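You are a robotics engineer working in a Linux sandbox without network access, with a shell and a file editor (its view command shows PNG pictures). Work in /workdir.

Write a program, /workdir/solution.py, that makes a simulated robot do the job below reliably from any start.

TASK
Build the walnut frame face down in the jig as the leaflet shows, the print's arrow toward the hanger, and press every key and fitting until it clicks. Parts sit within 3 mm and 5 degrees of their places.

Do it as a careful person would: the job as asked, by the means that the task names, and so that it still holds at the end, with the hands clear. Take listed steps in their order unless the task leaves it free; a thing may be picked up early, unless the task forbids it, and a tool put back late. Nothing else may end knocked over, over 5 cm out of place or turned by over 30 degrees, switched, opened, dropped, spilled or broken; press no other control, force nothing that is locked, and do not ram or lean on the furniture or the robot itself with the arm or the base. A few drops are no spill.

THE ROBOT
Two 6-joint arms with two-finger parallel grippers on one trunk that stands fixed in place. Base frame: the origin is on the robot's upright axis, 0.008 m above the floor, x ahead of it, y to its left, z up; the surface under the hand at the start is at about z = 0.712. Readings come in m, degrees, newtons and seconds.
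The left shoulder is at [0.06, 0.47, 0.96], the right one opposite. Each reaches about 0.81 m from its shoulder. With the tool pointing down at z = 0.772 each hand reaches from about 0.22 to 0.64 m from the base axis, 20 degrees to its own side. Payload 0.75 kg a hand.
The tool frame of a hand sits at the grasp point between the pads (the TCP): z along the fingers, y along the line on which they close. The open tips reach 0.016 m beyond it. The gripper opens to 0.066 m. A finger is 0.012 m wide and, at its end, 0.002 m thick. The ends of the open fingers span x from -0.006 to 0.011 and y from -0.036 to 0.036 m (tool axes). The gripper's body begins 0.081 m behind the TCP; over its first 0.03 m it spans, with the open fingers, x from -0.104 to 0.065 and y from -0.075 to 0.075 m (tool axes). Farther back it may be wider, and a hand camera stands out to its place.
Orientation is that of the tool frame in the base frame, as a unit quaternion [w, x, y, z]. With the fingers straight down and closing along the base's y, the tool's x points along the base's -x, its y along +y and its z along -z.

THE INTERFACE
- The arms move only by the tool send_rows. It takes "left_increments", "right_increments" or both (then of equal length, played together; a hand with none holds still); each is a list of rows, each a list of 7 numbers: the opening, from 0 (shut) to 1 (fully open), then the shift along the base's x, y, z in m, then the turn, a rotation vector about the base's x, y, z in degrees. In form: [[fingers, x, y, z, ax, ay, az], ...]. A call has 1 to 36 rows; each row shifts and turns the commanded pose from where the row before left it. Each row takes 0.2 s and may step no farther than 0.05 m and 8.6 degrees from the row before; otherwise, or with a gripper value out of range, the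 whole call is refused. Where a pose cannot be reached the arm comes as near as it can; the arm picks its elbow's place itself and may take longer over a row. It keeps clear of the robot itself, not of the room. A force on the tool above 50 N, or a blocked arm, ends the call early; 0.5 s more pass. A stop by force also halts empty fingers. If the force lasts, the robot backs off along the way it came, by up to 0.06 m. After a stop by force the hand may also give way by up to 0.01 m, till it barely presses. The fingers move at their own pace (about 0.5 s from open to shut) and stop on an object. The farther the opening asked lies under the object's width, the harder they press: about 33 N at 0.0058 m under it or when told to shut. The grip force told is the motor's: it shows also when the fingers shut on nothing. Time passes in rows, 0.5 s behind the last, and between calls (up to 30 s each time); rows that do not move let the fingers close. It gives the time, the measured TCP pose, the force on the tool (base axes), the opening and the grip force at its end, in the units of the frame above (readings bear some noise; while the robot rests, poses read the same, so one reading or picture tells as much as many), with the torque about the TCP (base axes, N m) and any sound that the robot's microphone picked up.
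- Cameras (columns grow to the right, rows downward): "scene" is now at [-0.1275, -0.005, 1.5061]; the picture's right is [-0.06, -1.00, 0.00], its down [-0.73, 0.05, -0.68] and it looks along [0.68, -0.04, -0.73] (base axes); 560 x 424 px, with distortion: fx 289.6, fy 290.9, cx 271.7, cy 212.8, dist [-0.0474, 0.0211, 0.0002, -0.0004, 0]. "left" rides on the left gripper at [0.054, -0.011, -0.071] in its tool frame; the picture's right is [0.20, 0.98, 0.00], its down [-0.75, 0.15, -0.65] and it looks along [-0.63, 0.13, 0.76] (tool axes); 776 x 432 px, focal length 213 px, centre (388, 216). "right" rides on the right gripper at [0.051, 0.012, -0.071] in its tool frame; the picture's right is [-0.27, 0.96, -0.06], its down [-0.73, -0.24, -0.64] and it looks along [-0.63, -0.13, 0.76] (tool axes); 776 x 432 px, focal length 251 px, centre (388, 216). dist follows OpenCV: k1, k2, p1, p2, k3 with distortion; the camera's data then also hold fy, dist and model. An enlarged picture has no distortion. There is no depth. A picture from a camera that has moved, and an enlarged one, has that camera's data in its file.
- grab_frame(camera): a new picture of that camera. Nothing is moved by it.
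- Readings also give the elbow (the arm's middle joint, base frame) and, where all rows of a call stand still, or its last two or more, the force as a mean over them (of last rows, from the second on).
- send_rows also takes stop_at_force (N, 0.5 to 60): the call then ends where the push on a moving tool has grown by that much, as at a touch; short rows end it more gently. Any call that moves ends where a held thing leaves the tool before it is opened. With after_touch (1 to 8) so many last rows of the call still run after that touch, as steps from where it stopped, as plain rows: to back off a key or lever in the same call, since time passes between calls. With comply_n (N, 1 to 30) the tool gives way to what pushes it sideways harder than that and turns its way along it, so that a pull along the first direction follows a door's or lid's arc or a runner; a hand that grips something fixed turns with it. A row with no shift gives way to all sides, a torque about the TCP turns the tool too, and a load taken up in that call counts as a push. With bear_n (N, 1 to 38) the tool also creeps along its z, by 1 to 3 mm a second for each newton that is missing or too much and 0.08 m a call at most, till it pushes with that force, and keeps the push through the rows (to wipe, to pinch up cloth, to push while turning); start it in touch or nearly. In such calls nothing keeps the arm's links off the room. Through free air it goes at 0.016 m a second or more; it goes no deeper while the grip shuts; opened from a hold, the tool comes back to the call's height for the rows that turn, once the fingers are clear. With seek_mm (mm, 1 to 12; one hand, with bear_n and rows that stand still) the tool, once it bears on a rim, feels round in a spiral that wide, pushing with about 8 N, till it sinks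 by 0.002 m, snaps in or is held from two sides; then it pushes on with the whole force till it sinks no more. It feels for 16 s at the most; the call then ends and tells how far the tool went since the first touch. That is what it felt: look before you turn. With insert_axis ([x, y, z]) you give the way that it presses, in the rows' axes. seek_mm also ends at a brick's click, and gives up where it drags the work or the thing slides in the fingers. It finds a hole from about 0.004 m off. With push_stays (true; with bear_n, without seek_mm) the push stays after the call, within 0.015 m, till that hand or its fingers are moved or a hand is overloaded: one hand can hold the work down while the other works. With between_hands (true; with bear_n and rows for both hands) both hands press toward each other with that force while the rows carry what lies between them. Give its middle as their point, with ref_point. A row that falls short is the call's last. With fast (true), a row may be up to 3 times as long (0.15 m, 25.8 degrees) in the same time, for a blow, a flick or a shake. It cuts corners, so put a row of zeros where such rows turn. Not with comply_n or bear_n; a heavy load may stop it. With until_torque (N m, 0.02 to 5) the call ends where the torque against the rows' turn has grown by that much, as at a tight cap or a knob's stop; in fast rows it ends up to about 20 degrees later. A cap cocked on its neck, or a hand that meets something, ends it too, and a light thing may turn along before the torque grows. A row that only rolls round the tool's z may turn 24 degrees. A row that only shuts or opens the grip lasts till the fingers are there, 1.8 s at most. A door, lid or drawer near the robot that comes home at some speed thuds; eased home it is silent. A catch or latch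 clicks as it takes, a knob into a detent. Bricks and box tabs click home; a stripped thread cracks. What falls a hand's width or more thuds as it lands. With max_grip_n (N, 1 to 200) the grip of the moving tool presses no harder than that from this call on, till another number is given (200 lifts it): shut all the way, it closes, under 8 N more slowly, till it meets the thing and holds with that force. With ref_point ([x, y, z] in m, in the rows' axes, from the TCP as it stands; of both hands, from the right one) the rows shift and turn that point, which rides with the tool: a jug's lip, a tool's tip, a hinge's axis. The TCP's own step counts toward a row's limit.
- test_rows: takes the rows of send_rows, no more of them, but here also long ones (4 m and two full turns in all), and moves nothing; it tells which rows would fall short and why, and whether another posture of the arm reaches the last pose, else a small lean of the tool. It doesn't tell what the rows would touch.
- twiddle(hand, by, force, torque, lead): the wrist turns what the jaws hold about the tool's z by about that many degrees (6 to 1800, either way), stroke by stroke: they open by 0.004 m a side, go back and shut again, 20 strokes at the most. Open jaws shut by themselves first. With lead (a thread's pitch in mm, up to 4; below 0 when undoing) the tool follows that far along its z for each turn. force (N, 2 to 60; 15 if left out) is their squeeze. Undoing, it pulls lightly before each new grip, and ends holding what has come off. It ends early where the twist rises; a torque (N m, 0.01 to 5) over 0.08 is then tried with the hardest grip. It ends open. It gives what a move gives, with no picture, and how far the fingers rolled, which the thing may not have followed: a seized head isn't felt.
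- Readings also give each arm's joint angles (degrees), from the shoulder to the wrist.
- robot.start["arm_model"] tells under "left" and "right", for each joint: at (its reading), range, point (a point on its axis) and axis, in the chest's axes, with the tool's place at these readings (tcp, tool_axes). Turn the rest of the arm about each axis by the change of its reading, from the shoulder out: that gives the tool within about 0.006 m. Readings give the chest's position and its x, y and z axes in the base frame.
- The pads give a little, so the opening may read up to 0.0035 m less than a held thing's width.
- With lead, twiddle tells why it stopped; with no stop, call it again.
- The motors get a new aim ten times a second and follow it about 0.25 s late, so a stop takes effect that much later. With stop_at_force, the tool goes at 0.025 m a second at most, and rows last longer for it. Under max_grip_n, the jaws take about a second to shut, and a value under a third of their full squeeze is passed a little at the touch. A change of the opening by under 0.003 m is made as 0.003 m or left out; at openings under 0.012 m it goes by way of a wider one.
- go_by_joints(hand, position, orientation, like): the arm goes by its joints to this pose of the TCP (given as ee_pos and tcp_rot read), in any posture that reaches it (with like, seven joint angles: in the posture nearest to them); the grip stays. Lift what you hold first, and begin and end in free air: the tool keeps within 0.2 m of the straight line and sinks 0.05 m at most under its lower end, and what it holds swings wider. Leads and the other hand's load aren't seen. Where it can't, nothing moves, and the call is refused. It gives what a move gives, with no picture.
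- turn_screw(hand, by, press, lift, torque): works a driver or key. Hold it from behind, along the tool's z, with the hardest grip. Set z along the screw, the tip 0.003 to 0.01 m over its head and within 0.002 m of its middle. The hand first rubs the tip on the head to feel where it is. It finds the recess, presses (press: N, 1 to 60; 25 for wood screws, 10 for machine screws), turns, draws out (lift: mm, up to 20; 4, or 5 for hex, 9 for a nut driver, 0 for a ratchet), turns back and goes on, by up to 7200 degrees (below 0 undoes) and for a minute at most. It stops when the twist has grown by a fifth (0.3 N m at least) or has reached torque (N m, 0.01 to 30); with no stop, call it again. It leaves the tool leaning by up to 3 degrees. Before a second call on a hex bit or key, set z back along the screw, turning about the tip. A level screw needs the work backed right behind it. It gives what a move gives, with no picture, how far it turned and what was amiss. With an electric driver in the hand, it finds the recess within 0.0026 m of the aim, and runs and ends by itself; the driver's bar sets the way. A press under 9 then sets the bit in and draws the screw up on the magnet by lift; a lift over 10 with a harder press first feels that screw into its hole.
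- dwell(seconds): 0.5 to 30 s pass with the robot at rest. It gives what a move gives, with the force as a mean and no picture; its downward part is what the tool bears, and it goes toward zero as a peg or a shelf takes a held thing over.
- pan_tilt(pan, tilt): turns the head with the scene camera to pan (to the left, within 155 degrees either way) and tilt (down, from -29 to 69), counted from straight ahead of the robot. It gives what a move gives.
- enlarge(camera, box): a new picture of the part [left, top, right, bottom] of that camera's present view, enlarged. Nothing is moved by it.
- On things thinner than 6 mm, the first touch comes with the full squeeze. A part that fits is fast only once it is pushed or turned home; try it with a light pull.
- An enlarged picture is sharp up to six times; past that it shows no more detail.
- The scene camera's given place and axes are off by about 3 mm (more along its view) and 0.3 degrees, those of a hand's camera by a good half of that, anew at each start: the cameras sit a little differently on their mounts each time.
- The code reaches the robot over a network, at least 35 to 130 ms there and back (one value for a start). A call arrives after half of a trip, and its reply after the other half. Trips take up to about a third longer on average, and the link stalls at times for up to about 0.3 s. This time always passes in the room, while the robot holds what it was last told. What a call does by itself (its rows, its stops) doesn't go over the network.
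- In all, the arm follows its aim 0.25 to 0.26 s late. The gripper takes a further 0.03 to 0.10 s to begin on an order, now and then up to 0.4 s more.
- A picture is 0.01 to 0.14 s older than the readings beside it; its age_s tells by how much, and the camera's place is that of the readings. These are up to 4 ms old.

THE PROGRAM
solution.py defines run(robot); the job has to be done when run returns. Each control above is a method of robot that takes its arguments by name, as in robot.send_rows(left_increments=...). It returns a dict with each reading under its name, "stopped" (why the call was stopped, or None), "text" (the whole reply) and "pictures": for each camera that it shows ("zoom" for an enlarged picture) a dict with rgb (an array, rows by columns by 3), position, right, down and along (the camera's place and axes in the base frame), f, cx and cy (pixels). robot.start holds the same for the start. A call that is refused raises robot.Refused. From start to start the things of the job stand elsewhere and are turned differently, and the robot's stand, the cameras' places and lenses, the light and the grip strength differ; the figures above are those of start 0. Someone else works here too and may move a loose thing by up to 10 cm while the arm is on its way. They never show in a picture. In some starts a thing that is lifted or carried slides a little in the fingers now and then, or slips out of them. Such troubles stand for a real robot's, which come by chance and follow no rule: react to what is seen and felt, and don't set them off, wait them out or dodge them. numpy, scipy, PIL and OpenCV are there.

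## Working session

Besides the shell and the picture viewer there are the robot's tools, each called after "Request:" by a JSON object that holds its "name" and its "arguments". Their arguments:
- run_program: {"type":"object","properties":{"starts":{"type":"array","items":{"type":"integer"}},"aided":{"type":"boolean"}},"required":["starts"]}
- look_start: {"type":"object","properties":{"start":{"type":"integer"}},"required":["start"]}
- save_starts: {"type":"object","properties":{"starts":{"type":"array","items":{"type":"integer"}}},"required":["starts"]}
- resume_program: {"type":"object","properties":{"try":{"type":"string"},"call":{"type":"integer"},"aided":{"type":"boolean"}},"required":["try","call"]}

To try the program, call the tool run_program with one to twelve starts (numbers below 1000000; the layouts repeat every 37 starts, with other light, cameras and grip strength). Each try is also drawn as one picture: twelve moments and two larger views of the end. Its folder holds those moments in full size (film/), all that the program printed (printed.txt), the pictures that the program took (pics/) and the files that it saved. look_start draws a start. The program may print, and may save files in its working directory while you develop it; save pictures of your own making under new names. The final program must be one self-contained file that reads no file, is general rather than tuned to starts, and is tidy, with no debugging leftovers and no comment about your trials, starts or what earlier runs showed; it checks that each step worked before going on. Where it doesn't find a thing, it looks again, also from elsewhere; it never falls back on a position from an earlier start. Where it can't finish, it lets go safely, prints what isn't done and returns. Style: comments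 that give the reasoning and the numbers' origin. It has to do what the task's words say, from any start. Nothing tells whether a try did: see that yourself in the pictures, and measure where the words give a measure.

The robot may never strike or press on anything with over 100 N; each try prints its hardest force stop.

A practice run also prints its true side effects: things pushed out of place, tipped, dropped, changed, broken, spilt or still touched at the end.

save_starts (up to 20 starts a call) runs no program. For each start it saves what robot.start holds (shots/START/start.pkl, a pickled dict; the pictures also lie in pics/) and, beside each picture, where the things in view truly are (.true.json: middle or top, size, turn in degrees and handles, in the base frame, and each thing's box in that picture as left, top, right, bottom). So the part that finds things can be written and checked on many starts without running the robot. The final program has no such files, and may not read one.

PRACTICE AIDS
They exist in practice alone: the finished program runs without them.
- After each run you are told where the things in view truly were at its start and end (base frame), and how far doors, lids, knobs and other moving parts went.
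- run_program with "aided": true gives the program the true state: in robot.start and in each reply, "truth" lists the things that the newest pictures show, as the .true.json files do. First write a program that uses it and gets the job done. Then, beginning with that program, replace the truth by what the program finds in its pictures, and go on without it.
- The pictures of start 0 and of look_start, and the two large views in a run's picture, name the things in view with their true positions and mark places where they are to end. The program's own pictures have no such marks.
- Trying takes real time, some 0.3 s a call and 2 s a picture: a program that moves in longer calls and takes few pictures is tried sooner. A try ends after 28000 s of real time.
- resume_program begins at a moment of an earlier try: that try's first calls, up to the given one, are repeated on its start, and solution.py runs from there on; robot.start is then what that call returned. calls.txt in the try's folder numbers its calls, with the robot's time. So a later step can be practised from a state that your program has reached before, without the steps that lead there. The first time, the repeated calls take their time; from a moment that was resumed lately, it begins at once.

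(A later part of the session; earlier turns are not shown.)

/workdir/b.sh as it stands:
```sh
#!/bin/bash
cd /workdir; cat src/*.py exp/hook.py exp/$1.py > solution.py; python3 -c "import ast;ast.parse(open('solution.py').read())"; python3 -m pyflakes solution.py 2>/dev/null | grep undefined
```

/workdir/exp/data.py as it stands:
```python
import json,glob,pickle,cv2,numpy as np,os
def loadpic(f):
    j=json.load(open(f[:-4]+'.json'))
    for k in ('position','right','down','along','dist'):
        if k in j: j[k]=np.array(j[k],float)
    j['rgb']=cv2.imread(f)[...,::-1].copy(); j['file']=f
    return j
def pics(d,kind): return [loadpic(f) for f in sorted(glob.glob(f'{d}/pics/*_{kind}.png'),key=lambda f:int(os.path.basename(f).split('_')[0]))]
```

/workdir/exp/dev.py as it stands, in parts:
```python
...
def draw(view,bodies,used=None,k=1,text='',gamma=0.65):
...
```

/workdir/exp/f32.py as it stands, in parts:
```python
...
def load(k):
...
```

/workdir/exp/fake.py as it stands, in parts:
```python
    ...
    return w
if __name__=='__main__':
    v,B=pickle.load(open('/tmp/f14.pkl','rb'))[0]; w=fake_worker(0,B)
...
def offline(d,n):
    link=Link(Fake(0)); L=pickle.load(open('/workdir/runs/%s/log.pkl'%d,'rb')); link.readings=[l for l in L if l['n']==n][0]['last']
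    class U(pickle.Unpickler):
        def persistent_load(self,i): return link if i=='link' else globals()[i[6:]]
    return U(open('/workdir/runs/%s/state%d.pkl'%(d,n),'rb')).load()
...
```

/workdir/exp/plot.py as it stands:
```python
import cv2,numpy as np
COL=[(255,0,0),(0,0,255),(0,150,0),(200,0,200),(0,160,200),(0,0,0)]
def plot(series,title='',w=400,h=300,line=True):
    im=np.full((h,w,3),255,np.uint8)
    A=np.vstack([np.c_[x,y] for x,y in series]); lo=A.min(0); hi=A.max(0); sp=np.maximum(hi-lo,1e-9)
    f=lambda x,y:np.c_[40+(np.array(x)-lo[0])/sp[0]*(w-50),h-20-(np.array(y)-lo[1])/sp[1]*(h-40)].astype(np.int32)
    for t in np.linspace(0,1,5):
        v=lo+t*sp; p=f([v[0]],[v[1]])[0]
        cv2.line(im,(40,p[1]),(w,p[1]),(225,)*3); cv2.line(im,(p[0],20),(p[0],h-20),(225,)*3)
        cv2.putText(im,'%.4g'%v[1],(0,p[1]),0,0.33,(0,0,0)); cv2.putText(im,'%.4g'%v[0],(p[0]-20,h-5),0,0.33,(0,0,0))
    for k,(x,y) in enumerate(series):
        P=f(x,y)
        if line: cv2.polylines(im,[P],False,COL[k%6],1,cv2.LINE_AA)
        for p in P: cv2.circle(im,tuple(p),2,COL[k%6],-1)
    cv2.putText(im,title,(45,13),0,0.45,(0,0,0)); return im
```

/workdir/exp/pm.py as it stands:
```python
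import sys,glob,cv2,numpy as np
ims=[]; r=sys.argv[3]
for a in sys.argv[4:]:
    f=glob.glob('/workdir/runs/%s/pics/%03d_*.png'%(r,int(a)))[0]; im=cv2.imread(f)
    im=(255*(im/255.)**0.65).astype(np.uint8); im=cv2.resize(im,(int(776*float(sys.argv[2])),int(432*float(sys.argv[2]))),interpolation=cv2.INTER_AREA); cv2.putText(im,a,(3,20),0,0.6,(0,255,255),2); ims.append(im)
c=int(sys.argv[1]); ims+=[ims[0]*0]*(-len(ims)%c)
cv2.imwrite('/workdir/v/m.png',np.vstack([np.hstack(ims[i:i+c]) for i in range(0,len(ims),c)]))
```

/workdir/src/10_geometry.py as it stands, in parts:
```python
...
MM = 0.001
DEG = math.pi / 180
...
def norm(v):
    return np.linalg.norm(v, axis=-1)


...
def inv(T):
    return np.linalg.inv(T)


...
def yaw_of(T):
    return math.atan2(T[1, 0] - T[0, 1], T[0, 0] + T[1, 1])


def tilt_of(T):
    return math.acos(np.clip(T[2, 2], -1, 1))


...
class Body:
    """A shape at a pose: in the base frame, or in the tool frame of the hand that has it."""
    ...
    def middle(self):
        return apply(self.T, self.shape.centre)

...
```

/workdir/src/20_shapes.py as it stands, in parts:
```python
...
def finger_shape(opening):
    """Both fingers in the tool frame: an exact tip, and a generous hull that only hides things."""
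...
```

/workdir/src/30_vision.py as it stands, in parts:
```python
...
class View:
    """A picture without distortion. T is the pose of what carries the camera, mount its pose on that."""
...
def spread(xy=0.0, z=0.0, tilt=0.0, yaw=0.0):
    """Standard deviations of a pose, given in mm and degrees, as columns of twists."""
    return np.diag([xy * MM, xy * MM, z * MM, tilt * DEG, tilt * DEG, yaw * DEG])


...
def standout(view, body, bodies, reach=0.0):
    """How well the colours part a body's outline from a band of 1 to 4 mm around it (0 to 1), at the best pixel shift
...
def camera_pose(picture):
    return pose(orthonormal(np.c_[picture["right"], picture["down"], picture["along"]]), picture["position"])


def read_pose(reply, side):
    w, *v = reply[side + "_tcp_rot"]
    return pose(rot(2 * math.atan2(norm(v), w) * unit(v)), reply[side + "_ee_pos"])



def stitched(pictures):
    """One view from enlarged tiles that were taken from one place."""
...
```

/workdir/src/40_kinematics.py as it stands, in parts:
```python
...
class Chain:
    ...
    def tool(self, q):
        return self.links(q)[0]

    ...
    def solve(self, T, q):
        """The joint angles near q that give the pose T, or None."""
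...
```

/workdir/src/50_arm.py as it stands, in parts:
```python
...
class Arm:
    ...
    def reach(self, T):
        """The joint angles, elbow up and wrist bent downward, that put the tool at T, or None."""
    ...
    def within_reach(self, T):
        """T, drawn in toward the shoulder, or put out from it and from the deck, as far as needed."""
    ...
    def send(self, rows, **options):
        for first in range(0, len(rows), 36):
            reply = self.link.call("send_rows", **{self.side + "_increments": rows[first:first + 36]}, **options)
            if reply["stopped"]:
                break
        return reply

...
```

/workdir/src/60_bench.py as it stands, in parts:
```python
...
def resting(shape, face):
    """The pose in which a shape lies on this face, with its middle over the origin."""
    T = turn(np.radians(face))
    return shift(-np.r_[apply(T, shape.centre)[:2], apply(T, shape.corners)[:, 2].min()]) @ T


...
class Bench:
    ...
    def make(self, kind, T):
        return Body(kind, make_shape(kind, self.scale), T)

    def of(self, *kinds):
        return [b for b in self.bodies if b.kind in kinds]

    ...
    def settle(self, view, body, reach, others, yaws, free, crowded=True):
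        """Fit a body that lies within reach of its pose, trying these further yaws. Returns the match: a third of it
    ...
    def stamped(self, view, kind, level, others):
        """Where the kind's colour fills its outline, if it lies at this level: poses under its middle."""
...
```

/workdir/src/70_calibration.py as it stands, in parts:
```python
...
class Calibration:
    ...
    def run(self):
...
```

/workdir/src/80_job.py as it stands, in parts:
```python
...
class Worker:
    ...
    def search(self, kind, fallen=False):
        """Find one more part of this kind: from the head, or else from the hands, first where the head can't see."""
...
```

View /workdir/v/m.png

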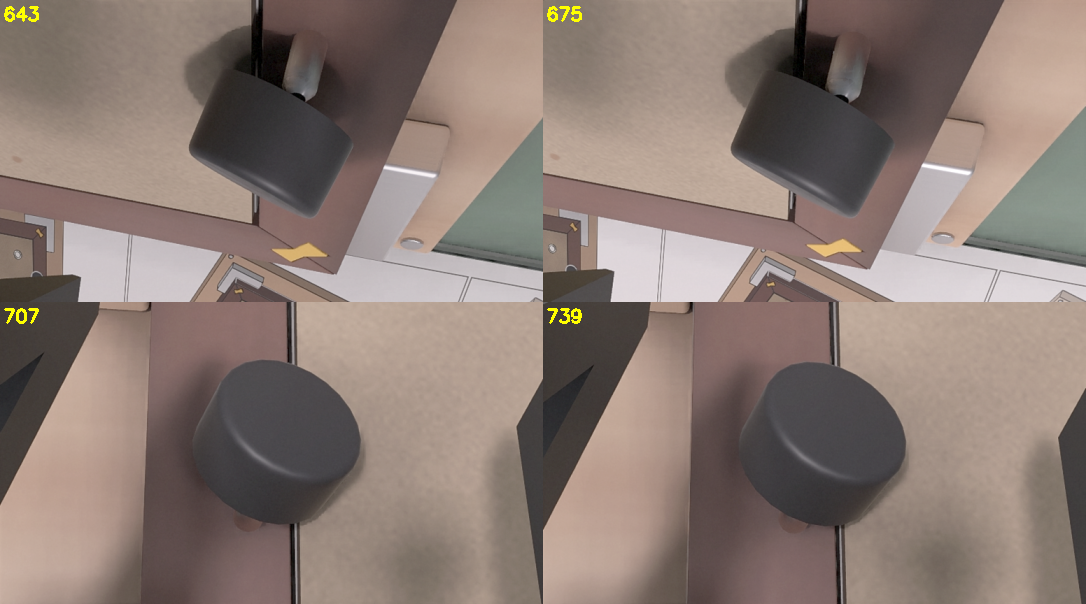

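```bash
cd /workdir && ls runs/041_start173/pics | grep png | sed -n '/^5[0-6]/p' | sed 's/.png//;s/_zoom/z/' | tr '\n' ' '; sed -n '480,530p' runs/041_start173/calls.txt | tr '\n' ';' | sed 's/send_rows/s/g'
```

```text
501_left 502z 517_left 521_left 524z 530z 531_left 532z 535_left 536z 538_left 539z 541_left 542z 545_left 546z 549_left 550z 551z 552z 553z 554z 557z 558z 559z 560z 561z 562z 563z 564z 568z 480 909.6 s enlarge;481 910.9 s s;482 911.9 s s;483 913.3 s s;484 919.8 s s;485 919.9 s enlarge;486 921.9 s grab_frame;487 922.0 s enlarge;488 923.1 s s;489 924.1 s s;490 924.2 s grab_frame;491 924.3 s enlarge;492 925.6 s s;493 925.7 s grab_frame;494 925.8 s enlarge;495 929.5 s s;496 929.6 s grab_frame;497 929.8 s enlarge;498 931.3 s s;499 932.6 s s;500 932.8 s grab_frame;501 932.9 s enlarge;502 934.6 s s;503 940.0 s s;504 940.2 s grab_frame;505 940.3 s enlarge;506 940.7 s enlarge;507 940.8 s enlarge;508 941.0 s enlarge;509 941.0 s enlarge;510 953.8 s s;511 959.7 s s;512 959.8 s enlarge;513 959.9 s enlarge;514 960.0 s enlarge;515 960.1 s enlarge;516 960.2 s enlarge;517 960.3 s enlarge;518 960.4 s enlarge;519 960.5 s enlarge;520 975.1 s s;521 976.5 s s;522 976.6 s enlarge;523 978.4 s s;524 985.1 s s;525 985.2 s grab_frame;526 985.4 s enlarge;527 985.7 s enlarge;528 985.8 s enlarge;529 985.9 s enlarge;530 986.0 s enlarge;
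```

```bash
cd /workdir && python3 exp/pm.py 3 0.6 041_start173 524 530 532 536 539 542 546 550 568
```

```text
(no output)
```

View /workdir/v/m.png

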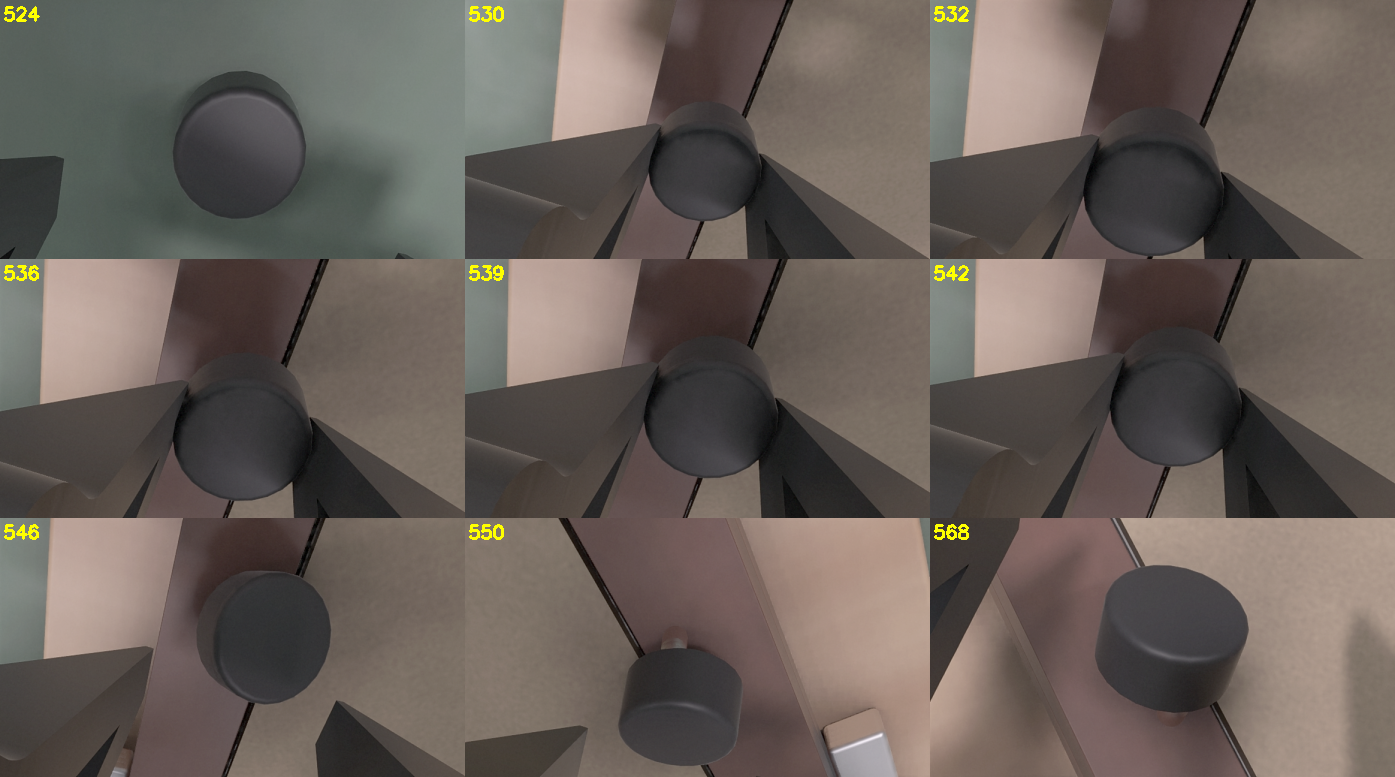

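```bash
cd /workdir; python3 exp/pm.py 3 0.6 041_start189 017 032 191 223 229 234 240 261 266; sed -n '170,239p' runs/041_start189/calls.txt | tr '\n' ';' | sed 's/ s send_rows/s/g;s/ s enlarge/z/g;s/ s grab_frame/G/g'; echo;  sed -n '10,45p' runs/041_start189/calls.txt | tr '\n' ';' | sed 's/ s send_rows/s/g;s/ s enlarge/z/g;s/ s grab_frame/G/g'
```

```text
170 405.8s;171 407.4s;172 407.5z;173 407.6z;174 407.7z;175 407.9z;176 425.3s;177 425.4z;178 425.5z;179 425.6z;180 425.7z;181 425.9z;182 426.0z;183 426.1z;184 426.2z;185 439.4z;186 439.5z;187 439.6z;188 439.8z;189 439.9z;190 440.0z;191 440.1z;192 440.2z;193 460.6s;194 460.7G;195 462.0s;196 463.4s;197 464.9s;198 469.6s;199 469.7G;200 473.3s;201 474.5s;202 476.4s;203 481.5s;204 481.6G;205 484.8s;206 486.1s;207 487.7s;208 490.3s;209 490.4G;210 493.6s;211 494.8s;212 496.4s;213 499.0s;214 499.1G;215 502.3s;216 503.5s;217 505.1s;218 507.7s;219 507.8G;220 510.9s;221 512.1s;222 513.7s;223 516.3s;224 516.4G;225 519.6s;226 520.8s;227 522.4s;228 525.0s;229 525.1G;230 528.4s;231 529.6s;232 531.2s;233 533.8s;234 533.9G;235 537.0s;236 538.2s;237 540.5s;238 541.9s;239 546.8s;
10 12.7z;11 12.8z;12 12.9z;13 36.4s;14 36.5G;15 41.2s;16 41.3G;17 48.0s;18 48.1G;19 52.0s;20 52.2G;21 56.3s;22 56.4G;23 62.5s;24 62.6G;25 66.6s;26 66.7G;27 67.9s;28 69.0 s pan_tilt;29 69.1G;30 76.9s;31 77.0z;32 77.1z;33 77.2z;34 77.4z;35 77.5z;36 77.6z;37 77.7z;38 77.8z;39 99.9s;40 100.0G;41 104.7s;42 104.8G;43 111.5s;44 111.6G;45 115.5s;
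```

View /workdir/v/m.png

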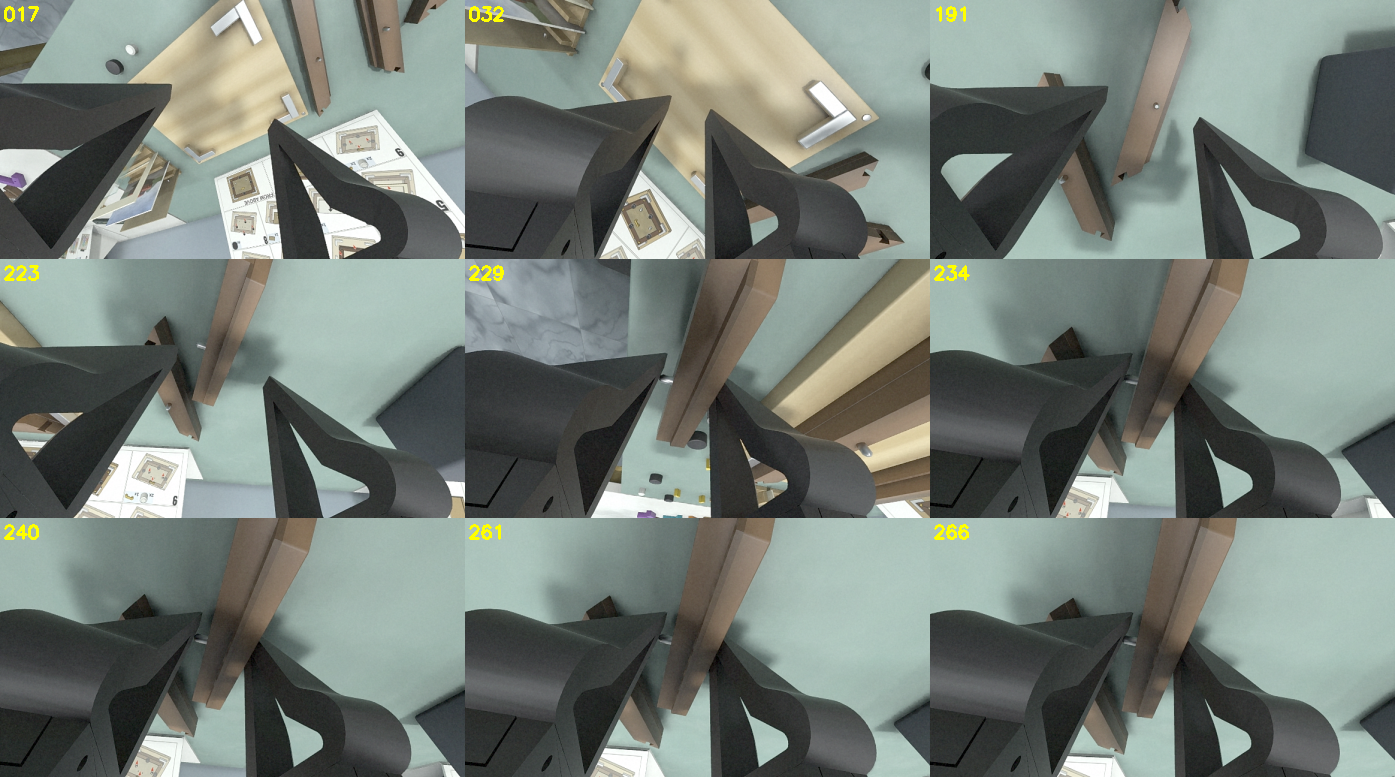

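```bash
cd /workdir; sed -n '160,171p' runs/041_start189/calls.txt | tr '\n' ';'; echo; cat runs/03[69]_*/out.txt runs/040_*/out.txt | grep -o "TROUBLE.*" | sed 's/[0-9.]\+/N/g' | cut -c1-90 | sort | uniq -c | sort -rn | head -30; grep -n "note(" src/80_job.py | cut -c1-170
```

```text
160 386.5 s send_rows;161 386.6 s grab_frame;162 390.8 s send_rows;163 395.9 s send_rows;164 396.0 s grab_frame;165 397.3 s send_rows;166 398.7 s send_rows;167 400.1 s send_rows;168 402.9 s send_rows;169 404.1 s send_rows;170 405.8 s send_rows;171 407.4 s send_rows;
      9 TROUBLE the right arm has no clear way
      8 TROUBLE a long was not found
      8 TROUBLE a long is no longer where it was
      7 TROUBLE the buffer did not go into its seat
      6 TROUBLE the fingers closed to N mm on the backing
      6 TROUBLE something lies where the long was to be set down
      3 TROUBLE a moulding has shifted in the fingers
      2 TROUBLE the right arm was stopped: stopped in row N (right hand): the held thing left the 
      2 TROUBLE the fingers closed to N mm on the key
      2 TROUBLE the button did not go into its seat
      1 TROUBLE the right arm was stopped: stopped in row N (right hand): the force on the tool pa
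      1 TROUBLE the left arm was stopped: stopped in row N (left hand): the held thing left the to
      1 TROUBLE the key is not in its seat
      1 TROUBLE the key has shifted in the fingers
      1 TROUBLE the fingers did not get around the button
      1 TROUBLE the button has shifted in the fingers
      1 TROUBLE the buffer is not in its seat
      1 TROUBLE the backing does not lie flat in the frame
      1 TROUBLE a short is no longer where it was
      1 TROUBLE a moulding lies N mm and N degrees off its place
      1 TROUBLE a moulding did not go down between the stops
      1 TROUBLE a key is no longer where it was
      1 TROUBLE a buffer is no longer where it was
62:                    note("MOVED", kind, old.middle / MM, new.middle / MM)
111:        snap(view, self.bench.bodies + arm.riders(), found); note("AGAIN", [(f.middle / MM, tilt_of(f.T) / DEG) for f in found])
155:        note("found", kind, [f.middle / MM for f in found])
228:        note("  hold", round(match, 2), len(tries), tw(off))
304:            note("ends", ends[:, 2] / MM, tw(arm.miss(place @ inv(part.T), point)), arm.reading("force"))
311:        note("final", tw(arm.miss(goal, point)), arm.reading("force"))
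322:            note("inward", inward / MM)
329:        note("LAID", tw(off))
349:        note("  tries", np.round([t[0] for t in tries], 2), round(standout(views[1], part, self.bench.bodies + arm.riders())[1], 2), part.kind) if not part.hand else 
355:        note("  AT", there[:3, 3] / MM, tilt_of(there) / DEG)
397:        note("  DEPTHS", part.kind, np.round(np.array(depths) / MM, 1), arm.reading("force"))
461:            note("  PRESS", round(force), tw(arm.miss(T, CORNER)), arm.reading("force"))
465:        note("  HOME", there[:3, 3] / MM, tilt_of(there) / DEG)
503:        note("  watch", match); snap(view, bodies, [there, self.bench.jig])
536:        note("  pinch", width / MM, arm.reading("finger_force"))
580:            note("plan", *[(s.grasp.label, round(s.cost, 1), round(tilt_of(s.T) / DEG)) for s in self.sheet_way])
584:            note("  lifted", arm.reading("force"))
622:        note("  edge", tw(arm.miss(goal(short, 0, 0), edge)), arm.reading("force"))
630:        note("  down", tw(arm.miss(self.by_the_lip(sheet, -6, 0, lower), lower)), arm.reading("force"), tilt_of(arm.pose) / DEG); snap(arm.look(), [], [])
668:        note("  pushed", tw(arm.miss(self.by_the_lip(sheet, 3, -0.5), TIP)), arm.reading("force")); snap(arm.look(), [], [])
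681:        note("  feel", x, y, tw(arm.miss(T, CORNER)), arm.reading("force"))
691:        note("  seen", share, tw(off)); snap(view, bodies, [sheet])
754:                note("TROUBLE", trouble); isinstance(trouble, Trouble) or note(traceback.format_exc()[-600:])
772:        lost and (note("LOST", part.kind, arm.pose[:3, 3] / MM), snap(arm.look(), [], []), truth(None, self, [{"long": "long m", "short": "short m"}.get(part.kind, pa
818:    note("  rough", side, norm(looks[:, 8:] - looks[:, :-8]).mean())
830:    note("  bore", part.kind, round(max(ratios), 2))
```

```bash
cd /workdir && cat > exp/h1.py <<'EOF'
import glob,re,numpy as np,collections
R=collections.defaultdict(list)
for f in sorted(glob.glob('runs/03[89]_*/out.txt')+glob.glob('runs/04*/out.txt')):
    L=open(f).read().split('\n')
    for i,l in enumerate(L):
        m=re.search(r'DEPTHS (\w+) \[(.*?)\]',l)
        if m:
            d=np.array(m[2].split(),float); nxt=[x for x in L[i+1:i+8] if 'TROUBLE' in x or 'state saved' in x]
            ok=not(nxt and 'TROUBLE' in nxt[0]); R[m[1]].append((ok,d))
            if not ok: print(f[5:17],l[:90],nxt[0][-40:])
for k,v in R.items():
    d=[x for ok,x in v if ok]; print(k,len(d),'last',np.percentile([x[-1] for x in d],[0,5,10,25,50,75,100]).round(1),'rings',np.bincount([len(x)-1 for x in d]),'not in',np.percentile(np.concatenate([x[:-2] for x in d if len(x)>2]),[0,10,50,90,100]).round(1))
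    print('   ',[list(map(float,x)) for x in d if x[-1]<4.3])
EOF
python3 exp/h1.py | cut -c1-900
```

```text
038_start63/ [756 1587s]   DEPTHS buffer [-0.2 -0.4 -0.4 -0.6 -0.1 -0.2 -0.1] [-1.2  0.1  5.3] UBLE the buffer did not go into its seat
038_start87/ [364 1018s]   DEPTHS key [-2.8 -2.5 -2.3 -2.6 -2.9 -2.8 -3.6] [-5.3  3.6  9.9] TROUBLE the key did not go into its seat
038_start87/ [416 1113s]   DEPTHS key [0.9 0.9 0.8 0.8 1.  0.9 0.5] [-7.5  4.6  4.6] TROUBLE the key did not go into its seat
038_start97/ [600 1282s]   DEPTHS button [-2.4 -2.4 -2.5 -2.5 -2.4 -2.7 -2.7] [1.1 3.2 5. ] UBLE the button did not go into its seat
key 129 last [2.  3.2 3.6 4.2 4.9 5.7 7.5] rings [ 0 83 28  5  3  3  3  4] not in [-0.3  0.2  1.   3.1  3.5]
    [[3.6, 3.7], [0.1, 4.0], [-0.2, 2.9], [0.6, 3.0, 2.7, 2.6, 3.0, 3.3, 3.0, 3.1], [0.6, 3.7], [2.5, 4.2], [-0.2, -0.1, -0.3, -0.2, 3.3], [0.4, 0.4, 1.6, 4.1], [0.6, 4.2], [1.4, 1.7, 3.9], [0.4, 2.5, 2.9, 2.8, 2.7, 2.7, 3.0, 2.9], [0.6, 3.6], [1.2, 3.8], [0.2, 1.1, 1.2, 1.3, 3.1, 3.9], [-0.1, 0.1, 3.2], [0.2, 0.2, 3.3], [-0.1, -0.0, 2.2, 2.3, 2.4, 2.2, 2.2, 2.3], [0.5, 3.7], [0.6, 3.9], [1.0, 3.8], [1.9, 2.1, 2.2, 2.7, 1.7, 2.4, 2.0], [0.2, 0.3, 4.0], [0.9, 4.1], [1.4, 3.7], [2.3, 3.3, 3.6], [3.1, 3.4, 3.3, 3.4, 3.1, 3.0, 3.4], [0.8, 4.2], [0.3, 0.5, 3.4], [0.7, 3.9], [1.9, 4.2], [3.8, 3.8], [0.7, 3.5], [0.6, 3.5, 3.5, 3.4, 3.3, 3.2, 3.4, 3.2]]
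button 125 last [ 2.8  3.5  4.1  5.1  5.8  6.4 11.5] rings [  0 104  15   5   1] not in [-1.8 -1.5 -0.   1.3  2.1]
    [[-0.3, -0.6, 4.1], [-0.8, 2.8], [0.1, 4.1], [3.7, 3.8], [-0.2, 3.3], [-1.2, -0.2, 0.1, 0.3, 3.1], [-0.3, 3.8], [-0.7, -0.9, -0.8, 3.0], [-0.5, 3.2], [1.9, 4.2], [-0.4, 3.5], [-1.5, -1.5, -1.5, 4.0], [2.3, 3.7], [-0.3, 3.1], [0.0, 1.1, 3.9]]
buffer 57 last [2.6 3.  3.1 3.7 4.1 4.6 6.5] rings [ 0 34 11  5  4  3] not in [-1.7 -0.8 -0.1  0.2  1.4]
    [[-0.2, -0.4, 2.8], [0.9, 3.4, 3.7], [3.4, 4.0], [1.4, 4.0], [0.2, 0.1, -0.0, 0.2, 3.0], [3.1, 3.5], [3.7, 4.2], [-0.2, -0.5, -1.1, -0.9, 1.5, 3.7], [4.2, 4.2], [1.3, 3.8], [0.0, 0.2, -0.3, 2.6, 4.1], [0.7, 3.9], [-0.7, -0.4, 4.1], [-0.0, -0.0, 3.6], [0.1, -0.2, -0.0, 3.2], [-1.2, -1.7, -1.4, 3.4], [3.8, 4.0], [-1.2, -0.7, 2.6], [2.5, 3.6], [0.7, 0.0, 3.7], [3.8, 3.9], [2.8, 3.9], [0.4, 3.9], [-0.3, -0.3, -0.0, -0.3, 0.2, 2.8], [3.4, 3.6], [-0.0, 0.2, 4.1], [-0.2, 0.1, 0.1, 3.0], [3.7, 4.1], [-0.3, -0.7, -0.7, -0.4, 3.0], [3.3, 3.5], [0.7, 3.5]]Traceback (most recent call last):
  File "/workdir/exp/h1.py", line 12, in <module>
    d=[x for ok,x in v if ok]; print(k,len(d),'last',np.percentile([x[-1] for x in d],[0,5,10,25,50,75,100]).round(1),'rings',np.bincount([len(x)-1 for x in d]),'not in',np.percentile(np.concatenate([x[:-2] for x in d if len(x)>2]),[0,10,50,90,100]).round(1))
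                                                                                                                                                                                        ~~~~~~~~~~~~~~^^^^^^^^^^^^^^^^^^^^^^^^^^^^^^^^^
ValueError: need at least one array to concatenate
```

```bash
cd /workdir && ./b.sh e15; cat exp/e20.py; cat exp/dev.py | head -40; cat runs/041_start189/pics/223_left.json | tr -d ' \n' | cut -c1-600
```

```text
RNG=[None]; FRESH=[None]
_send=Arm.send
def send(self,rows,**k):
    p=self.held
    if p and p.kind in LOOSE and len(rows)>14 and FRESH[0] is not p:
        FRESH[0]=p
        if RNG[0].random()<(0.08 if p.kind in('long','short') else 0.3):
            n=int(RNG[0].integers(5,9)); _send(self,rows[:n]+[[(self.width+0.008)/WIDEST,*r[1:]] for r in rows[n:n+1]]+[[(self.width+0.008)/WIDEST,0,0,0,0,0,0]]*2)
            T=self.nominal.tool(CMD[0])
            for r in rows[:n+1]: T=nudged(T,np.r_[r[1:4],np.radians(r[4:])])
            self.command=self.nominal.solve(T,self.joints); self.grip(0); note('INJECT',p.kind); raise Trouble('injected slip')
    return _send(self,rows,**k)
Arm.send=send
CMD=[None]; _rows=Arm.rows
def rows(self,*a): CMD[0]=self.command; return _rows(self,*a)
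Arm.rows=rows
def go(robot):
    w=Worker(robot); RNG[0]=np.random.default_rng(int(robot.start['pictures']['scene']['rgb'].sum()))
    try: w.attempt(w.prepare); save_state(w); note('parts',[b.kind for b in w.bench.of(*LOOSE)],w.bench.scale); whole(w)
    finally: w.withdraw()
import sys,glob,os,time,pickle,json
sys.path.insert(0,'/workdir/exp'); sys.path.insert(0,'/workdir')
for _f in sorted(glob.glob('/workdir/src/*.py')): exec(compile(open(_f).read(),_f,'exec'))
from data import loadpic,pics
from mont import mont
from plot import plot
np.set_printoptions(precision=2,suppress=True,linewidth=200)
def draw(view,bodies,used=None,k=1,text='',gamma=0.65):
    im=(255*(view.rgb[...,::-1]/255.)**gamma).astype(np.uint8).copy()
    if k!=1: im=cv2.resize(im,None,fx=k,fy=k,interpolation=cv2.INTER_CUBIC)
    for b in used or bodies:
        e=Edges(view,b,bodies)
        if not len(e): continue
        e.measure(3)
        for p,s in zip(e.uv,e.support()):
            cv2.circle(im,tuple(np.round(((p+.5)*k-.5)*16).astype(int)),10,(0,255,0) if s>0.3 else (0,0,255),-1,cv2.LINE_AA,4)
    cv2.putText(im,text,(3,14),0,0.5,(0,255,255)); return im
def tw(t): return np.r_[t[:3]/MM,t[3:]/DEG]
def logpics(d):
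    L=pickle.load(open(d+'/log.pkl','rb'))
    F=sorted([f for f in glob.glob(d+'/pics/*.png') if not os.path.basename(f).startswith('000')],key=lambda f:int(os.path.basename(f).split('_')[0]))
    G=[l for l in L if l['name'] in('grab_frame','enlarge')]
    for l,f in zip(G,F[-len(G):]): l['file']=f; l['cam']=l['kw']['camera']
    return G
from scipy.spatial import cKDTree
def refine(items,names,maker,reach=4,prior=2.0):
    """items: (views, body, bodies, basis, arg) with the body's own pose free by basis. One Gauss-Newton step on DIM."""
    H=np.eye(len(names))/prior**2; g=np.zeros(len(names)); cache={}
    for views,body,bodies,basis,arg in items:
        if arg not in cache:
            P=maker(arg); dP=[]
            key=lambda S:np.c_[S.points,np.abs(S.directions)*1e-3]
            for n in names:
                DIM[n]+=0.005; Q=maker(arg); DIM[n]-=0.005
                d,i=cKDTree(key(Q)).query(key(P)); D=(Q.points[i]-P.points)/0.005; D[d>5e-5]=0; dP.append(D)
            cache[arg]=P,np.array(dP)
        body.shape,dP=cache[arg]; A=[];B=[];O=[];M=[]
        for v in views:
            e=Edges(v,body,bodies)
            if not len(e): continue
{"position":[0.3907,0.2745,0.8559],"right":[-0.0751,0.9951,-0.0645],"down":[0.7042,0.0988,0.7031],"along":[0.706,0.0073,-0.7082],"f":260.4,"cx":388.0,"cy":216.0,"age_s":0.029}
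```

Request:
{"name": "run_program", "arguments": {"starts": [173,189], "aided": true}}

```text
start 173: the program ran to its end; ended at 1362 s after 809 calls; force stops 0; side effects: none; picture: runs/042_start173/film.png
truly, at the start (base frame, m): long moulding middle [0.469, 0.357, 0.733], turned 8.0 degrees; short moulding middle [0.418, 0.206, 0.733], turned -1.0 degrees; long moulding middle [0.43, 0.286, 0.733], turned 3.0 degrees; short moulding middle [0.472, 0.46, 0.733], turned -10.0 degrees; acrylic pane middle [0.435, -0.283, 0.793], turned -88.0 degrees; window mount middle [0.477, -0.282, 0.793], turned -88.0 degrees; red pickup print middle [0.52, -0.281, 0.793], turned -88.0 degrees; studded backing board middle [0.559, -0.28, 0.793], turned -88.0 degrees; retaining button middle [0.353, -0.409, 0.723], turned 76.0 degrees; dovetail key middle [0.331, -0.196, 0.724], turned 34.0 degrees; retaining button middle [0.259, 0.081, 0.723], turned 105.0 degrees; dovetail key middle [0.279, -0.245, 0.724], turned 70.0 degrees; retaining button middle [0.334, -0.361, 0.723], turned 35.0 degrees; dovetail key middle [0.376, -0.156, 0.724], turned 24.0 degrees; retaining button middle [0.314, 0.355, 0.723], turned 26.0 degrees; sawtooth hanger middle [0.253, 0.202, 0.722], turned -93.0 degrees
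truly, at the end (base frame, m): long moulding middle [0.511, 0.019, 0.753], turned 92.0 degrees; short moulding middle [0.428, 0.123, 0.753], turned -178.0 degrees; long moulding middle [0.352, 0.014, 0.753], turned -88.0 degrees; short moulding middle [0.435, -0.089, 0.753], turned 2.0 degrees; red pickup print middle [0.431, 0.017, 0.756], turned 92.0 degrees; studded backing board middle [0.43, 0.018, 0.762], turned -88.0 degrees; dovetail key middle [0.511, 0.128, 0.754], turned -87.0 degrees; retaining button middle [0.435, -0.086, 0.768], turned 11.0 degrees; dovetail key middle [0.517, -0.089, 0.754], turned 2.0 degrees; retaining button middle [0.509, 0.019, 0.768], turned 151.0 degrees; dovetail key middle [0.352, -0.094, 0.754], turned -88.0 degrees; retaining button middle [0.355, 0.014, 0.768], turned 36.0 degrees; dovetail key middle [0.346, 0.123, 0.754], turned 4.0 degrees; retaining button middle [0.428, 0.12, 0.768], turned -154.0 degrees; sawtooth hanger middle [0.462, 0.019, 0.767], turned -88.0 degrees; wall buffer middle [0.392, 0.081, 0.768], turned -23.0 degrees

start 189: the program ran to its end; ended at 1478 s after 833 calls; force stops 0; side effects: none; picture: runs/042_start189/film.png
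truly, at the start (base frame, m): long moulding middle [0.522, 0.123, 0.738], turned -4.0 degrees; short moulding middle [0.476, 0.297, 0.738], turned -25.0 degrees; long moulding middle [0.399, 0.412, 0.738], turned 19.0 degrees; short moulding middle [0.531, 0.212, 0.738], turned -175.0 degrees; acrylic pane middle [0.507, -0.36, 0.793], turned -89.0 degrees; window mount middle [0.546, -0.36, 0.793], turned -89.0 degrees; red pickup print middle [0.586, -0.359, 0.793], turned -89.0 degrees; studded backing board middle [0.622, -0.359, 0.793], turned -89.0 degrees; dovetail key middle [0.463, -0.424, 0.729], turned -153.0 degrees; retaining button middle [0.337, -0.339, 0.728], turned -161.0 degrees; dovetail key middle [0.397, -0.406, 0.729], turned 91.0 degrees; retaining button middle [0.357, -0.168, 0.728], turned 75.0 degrees; dovetail key middle [0.335, 0.183, 0.729], turned -98.0 degrees; retaining button middle [0.321, 0.078, 0.728], turned 146.0 degrees; dovetail key middle [0.398, -0.222, 0.729], turned 160.0 degrees; retaining button middle [0.394, -0.475, 0.728], turned 114.0 degrees
truly, at the end (base frame, m): long moulding middle [0.43, -0.061, 0.756], turned -89.0 degrees; short moulding middle [0.505, -0.158, 0.756], turned 1.0 degrees; long moulding middle [0.577, -0.059, 0.756], turned 91.0 degrees; short moulding middle [0.503, 0.038, 0.756], turned -179.0 degrees; acrylic pane middle [0.504, -0.06, 0.753], turned -89.0 degrees; red pickup print middle [0.504, -0.061, 0.759], turned 91.0 degrees; studded backing board middle [0.504, -0.062, 0.765], turned -89.0 degrees; dovetail key middle [0.429, -0.162, 0.757], turned 90.0 degrees; retaining button middle [0.432, -0.061, 0.77], turned 131.0 degrees; dovetail key middle [0.581, -0.16, 0.757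], turned 2.0 degrees; retaining button middle [0.575, -0.059, 0.77], turned -177.0 degrees; dovetail key middle [0.579, 0.042, 0.757], turned 90.0 degrees; retaining button middle [0.503, 0.036, 0.77], turned 75.0 degrees; dovetail key middle [0.427, 0.04, 0.757], turned -179.0 degrees; retaining button middle [0.505, -0.156, 0.77], turned -63.0 degrees; sawtooth hanger middle [0.533, -0.061, 0.769], turned -89.0 degrees
```

```bash
cd /workdir && grep -hE "TROUBLE|LOST|MOVED|AGAIN|ALL DONE|STEP (2|20) " runs/042_*/out.txt | cut -c1-160; cat > exp/h2.py <<'EOF'
from fake import *
def view_from(w,run,n,side):
    """a picture of a final-build run, with the dev state's calibration"""
    p=loadpic(glob.glob('/workdir/runs/%s/pics/%03d_*.png'%(run,n))[0]) if np.ndim(n)==0 else None
    v=View(p) if p else stitched([loadpic(glob.glob('/workdir/runs/%s/pics/%03d_*.png'%(run,k))[0]) for k in n])
    if side=='scene': v.T=w.eye; return v
    a=getattr(w,side); s=pickle.load(open('/workdir/runs/%s/start.pkl'%run.replace('041','042'),'rb'))
    m=inv(read_pose(s,side))@camera_pose(a.lens); T=v.T@inv(m); c=a.chain; a.chain=a.nominal; q=a.nominal.solve(T,a.reach(a.within_reach(T))); a.chain=c
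    v.T,v.mount,v.hand=a.chain.tool(q),a.mount,side; return v
def fingers(side,o): return [Body('fingers',finger_shape(o),np.eye(4),side)]
if __name__=='__main__':
    n=int(sys.argv[1]); w=offline('042_start189',n); B=w.bench; R='041_start189'
    part=max(B.of('short'),key=lambda b:b.middle[1]); B.bodies.remove(part); ims=[]
    for v,o in ((view_from(w,R,[200,201,202,203],'left'),.066),(view_from(w,R,range(205,213),'scene'),0),(view_from(w,R,223,'left'),.056)):
        oth=fingers('left',o) if o else []
        T=min(B.stamped(v,'short',B.table,oth),key=lambda T:norm(T[:2,3]-(.47,.262))); print(T[:3,3]/MM,yaw_of(T)/DEG); res=[]
        for r in (0,90,-90,-116,155):
            b=B.make('short',T@resting(part.shape,(r,0,0))); m=B.settle(v,b,7*MM,oth,(0,180)+(4,-4,176,184)*bool(o),spread(4,3,4,8)); so=standout(v,b,B.bodies+oth+[b])[1]
            print(' ',r,round(m,2),'edges %.2f standout %.2f'%(3*m-2*so,so),b.middle/MM,round(tilt_of(b.T)/DEG)); res.append((m,b))
        b=max(res,key=lambda x:x[0])[1]; im=draw(v,B.bodies+oth+[b],[b]); ims.append(cv2.resize(im,(1000,1000*im.shape[0]//im.shape[1]),interpolation=cv2.INTER_AREA))
    cv2.imwrite('/workdir/v/m.png',np.vstack(ims[:2]))
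EOF
n=$(grep -h "STEP 2 " runs/042_start189/out.txt | sed 's/\[\([0-9]*\).*/\1/'); cd exp; python3 h2.py $n
```

```text
[99 166s] STEP 2 laying the right moulding
[131 222s] TROUBLE a moulding did not go down between the stops
[223 364s] TROUBLE a key is no longer where it was
[238 376s] AGAIN [(array([ 377.65, -234.52,  727.42]), 1.7488748620334573)]
[532 889s] STEP 20 setting the buttons on
[808 1317s] ALL DONE clicks 11
[123 232s] STEP 2 laying the right moulding
[505 864s] STEP 20 setting the buttons on
[508 869s] TROUBLE a button is no longer where it was
[521 908s] AGAIN [(array([368.42, 139.64, 726.05]), 0.3923732717340327)]
[613 1066s] TROUBLE the button has shifted in the fingers
[832 1403s] ALL DONE clicks 11
[465.63 263.36 720.15] 164.0
  0 0.65 edges 0.46 standout 0.75 [467.87 266.88 730.01] 12
  90 0.93 edges 0.96 standout 0.91 [462.79 263.29 734.29] 90
  -90 0.81 edges 0.76 standout 0.83 [473.09 268.37 731.91] 91
  -116 0.74 edges 0.49 standout 0.87 [471.49 262.29 731.9 ] 97
  155 0.63 edges 0.45 standout 0.73 [463.27 258.72 733.48] 146
[471.34 262.26 720.15] 164.0
  0 0.63 edges 0.51 standout 0.70 [475.38 267.18 735.67] 1
  90 0.94 edges 0.96 standout 0.93 [464.65 263.84 733.43] 90
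  -90 0.67 edges 0.62 standout 0.69 [475.78 264.27 740.45] 84
  -116 0.66 edges 0.61 standout 0.68 [480.93 266.36 731.27] 120
  155 0.72 edges 0.55 standout 0.80 [463.95 267.79 732.  ] 165
[465.78 263.71 720.15] 164.0
  0 0.85 edges 0.70 standout 0.93 [460.31 269.73 732.41] 7
  90 0.95 edges 0.96 standout 0.94 [462.85 262.91 734.59] 90
  -90 0.85 edges 0.78 standout 0.88 [467.11 262.06 733.37] 91
  -116 0.68 edges 0.48 standout 0.78 [461.41 262.61 731.97] 117
  155 0.68 edges 0.50 standout 0.76 [459.76 268.01 731.72] 168
```

View /workdir/v/m.png

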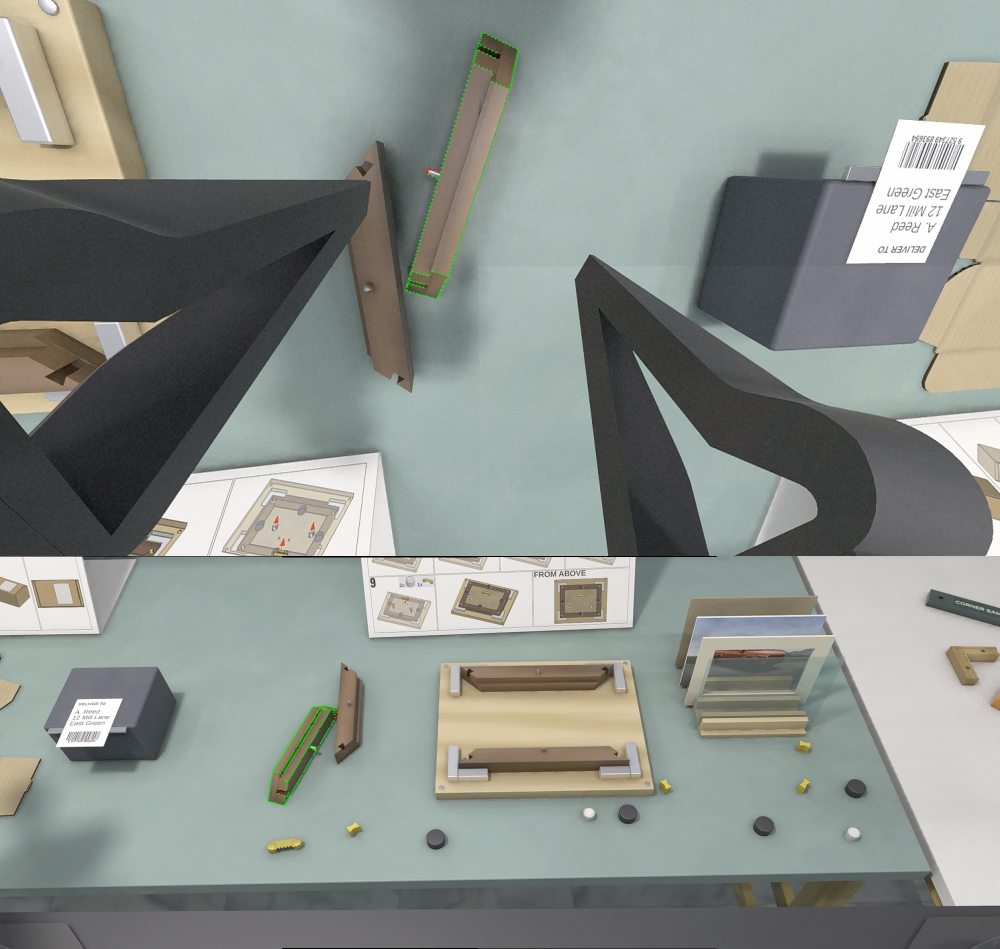

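```bash
cd /workdir && cp -r src /tmp/src_041 && sed -n '/    def spot/,/    def search/p' src/80_job.py | head -50; grep -n '"long", "short"' src/*.py | cut -c1-150
```

```text
    def spot(self, arm, part):
        """Look at a part from close by; returns whether it lies about where it was thought to."""
        large = part.kind in ("long", "short")
        view = arm.look() if large else arm.look(part.middle, part.shape.radius + 0.012)
        before = part.T
        yaws = (0, 20, -20) if part.kind == "key" else (0,)
        match = self.bench.settle(view, part, 8 * MM, arm.riders(), yaws, spread(4, 0, 0, 8))
        if match < ENOUGH - 0.04:
            part.T = before
            return False
        self.hold_up(arm, view, {part: spread(3, 0, 0, 3)})
        if part.kind == "hanger" and part.T[2, 2] > 0.9 and roughness(view, part, 1) > roughness(view, part, -1):
            part.T = part.T @ turn(EZ * math.pi)
        # A round part has nearly the same outline either way up.
        facing = part.T[:3, 2] @ unit(view.camera[:3, 3] - part.middle)
        top = facing > 0
        if part.kind in ROUND and abs(facing) > 0.4 and bore_shows(view, part, part.shape.high[2] * top) == top:
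            part.T = part.T @ flipped(part.shape)
        return True

    def find_again(self, part, arm):
        """Find a part that is not where it was: in the seat it was over, by this hand's camera, or else by the others."""
        seat = self.link.seat
        if seat and seat.kind == part.kind and seat.part not in self.mounted:
            part.T = seat.T @ shift(seat.depth * EZ)
            arm = self.hover(part)[0]
            if self.seen_at(seat, arm, part):
                return
        self.bench.bodies.remove(part)
        view = arm.look_sharply()
        self.hold_up(arm, view, {})
        found = self.bench.seek(view, part.kind, 1, arm.riders(), fallen=True) or self.search(part.kind, fallen=True)
        snap(view, self.bench.bodies + arm.riders(), found); note("AGAIN", [(f.middle / MM, tilt_of(f.T) / DEG) for f in found])
        if not found:
            raise Trouble(f"a {part.kind} is no longer where it was")
        part.T, part.hand = found[0].T, None
        self.bench.bodies[self.bench.bodies.index(found[0])] = part

    def search(self, kind, fallen=False):
src/60_bench.py:172:        solid = np.min([b.distance(column) for b in self.of("jig", "rack", "long", "short", *SHEETS)], 0) < 4.25 * MM
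src/60_bench.py:206:                if kind in ("long", "short", "hanger"):     # the stamp has given its direction, to about 4 degrees
src/70_calibration.py:29:            aim_camera(view, bodies, [bench.jig] + bench.of("long", "short"), 60, (-7, -3.5, 0, 3.5, 7), (0.92, 1, 1.08))
src/75_grasps.py:117:    if part.kind in ("long", "short"):
src/80_job.py:41:        fit([view], self.bench.bodies, self.bench.of("jig", "rack", "long", "short"),
src/80_job.py:81:        large = part.kind in ("long", "short")
```

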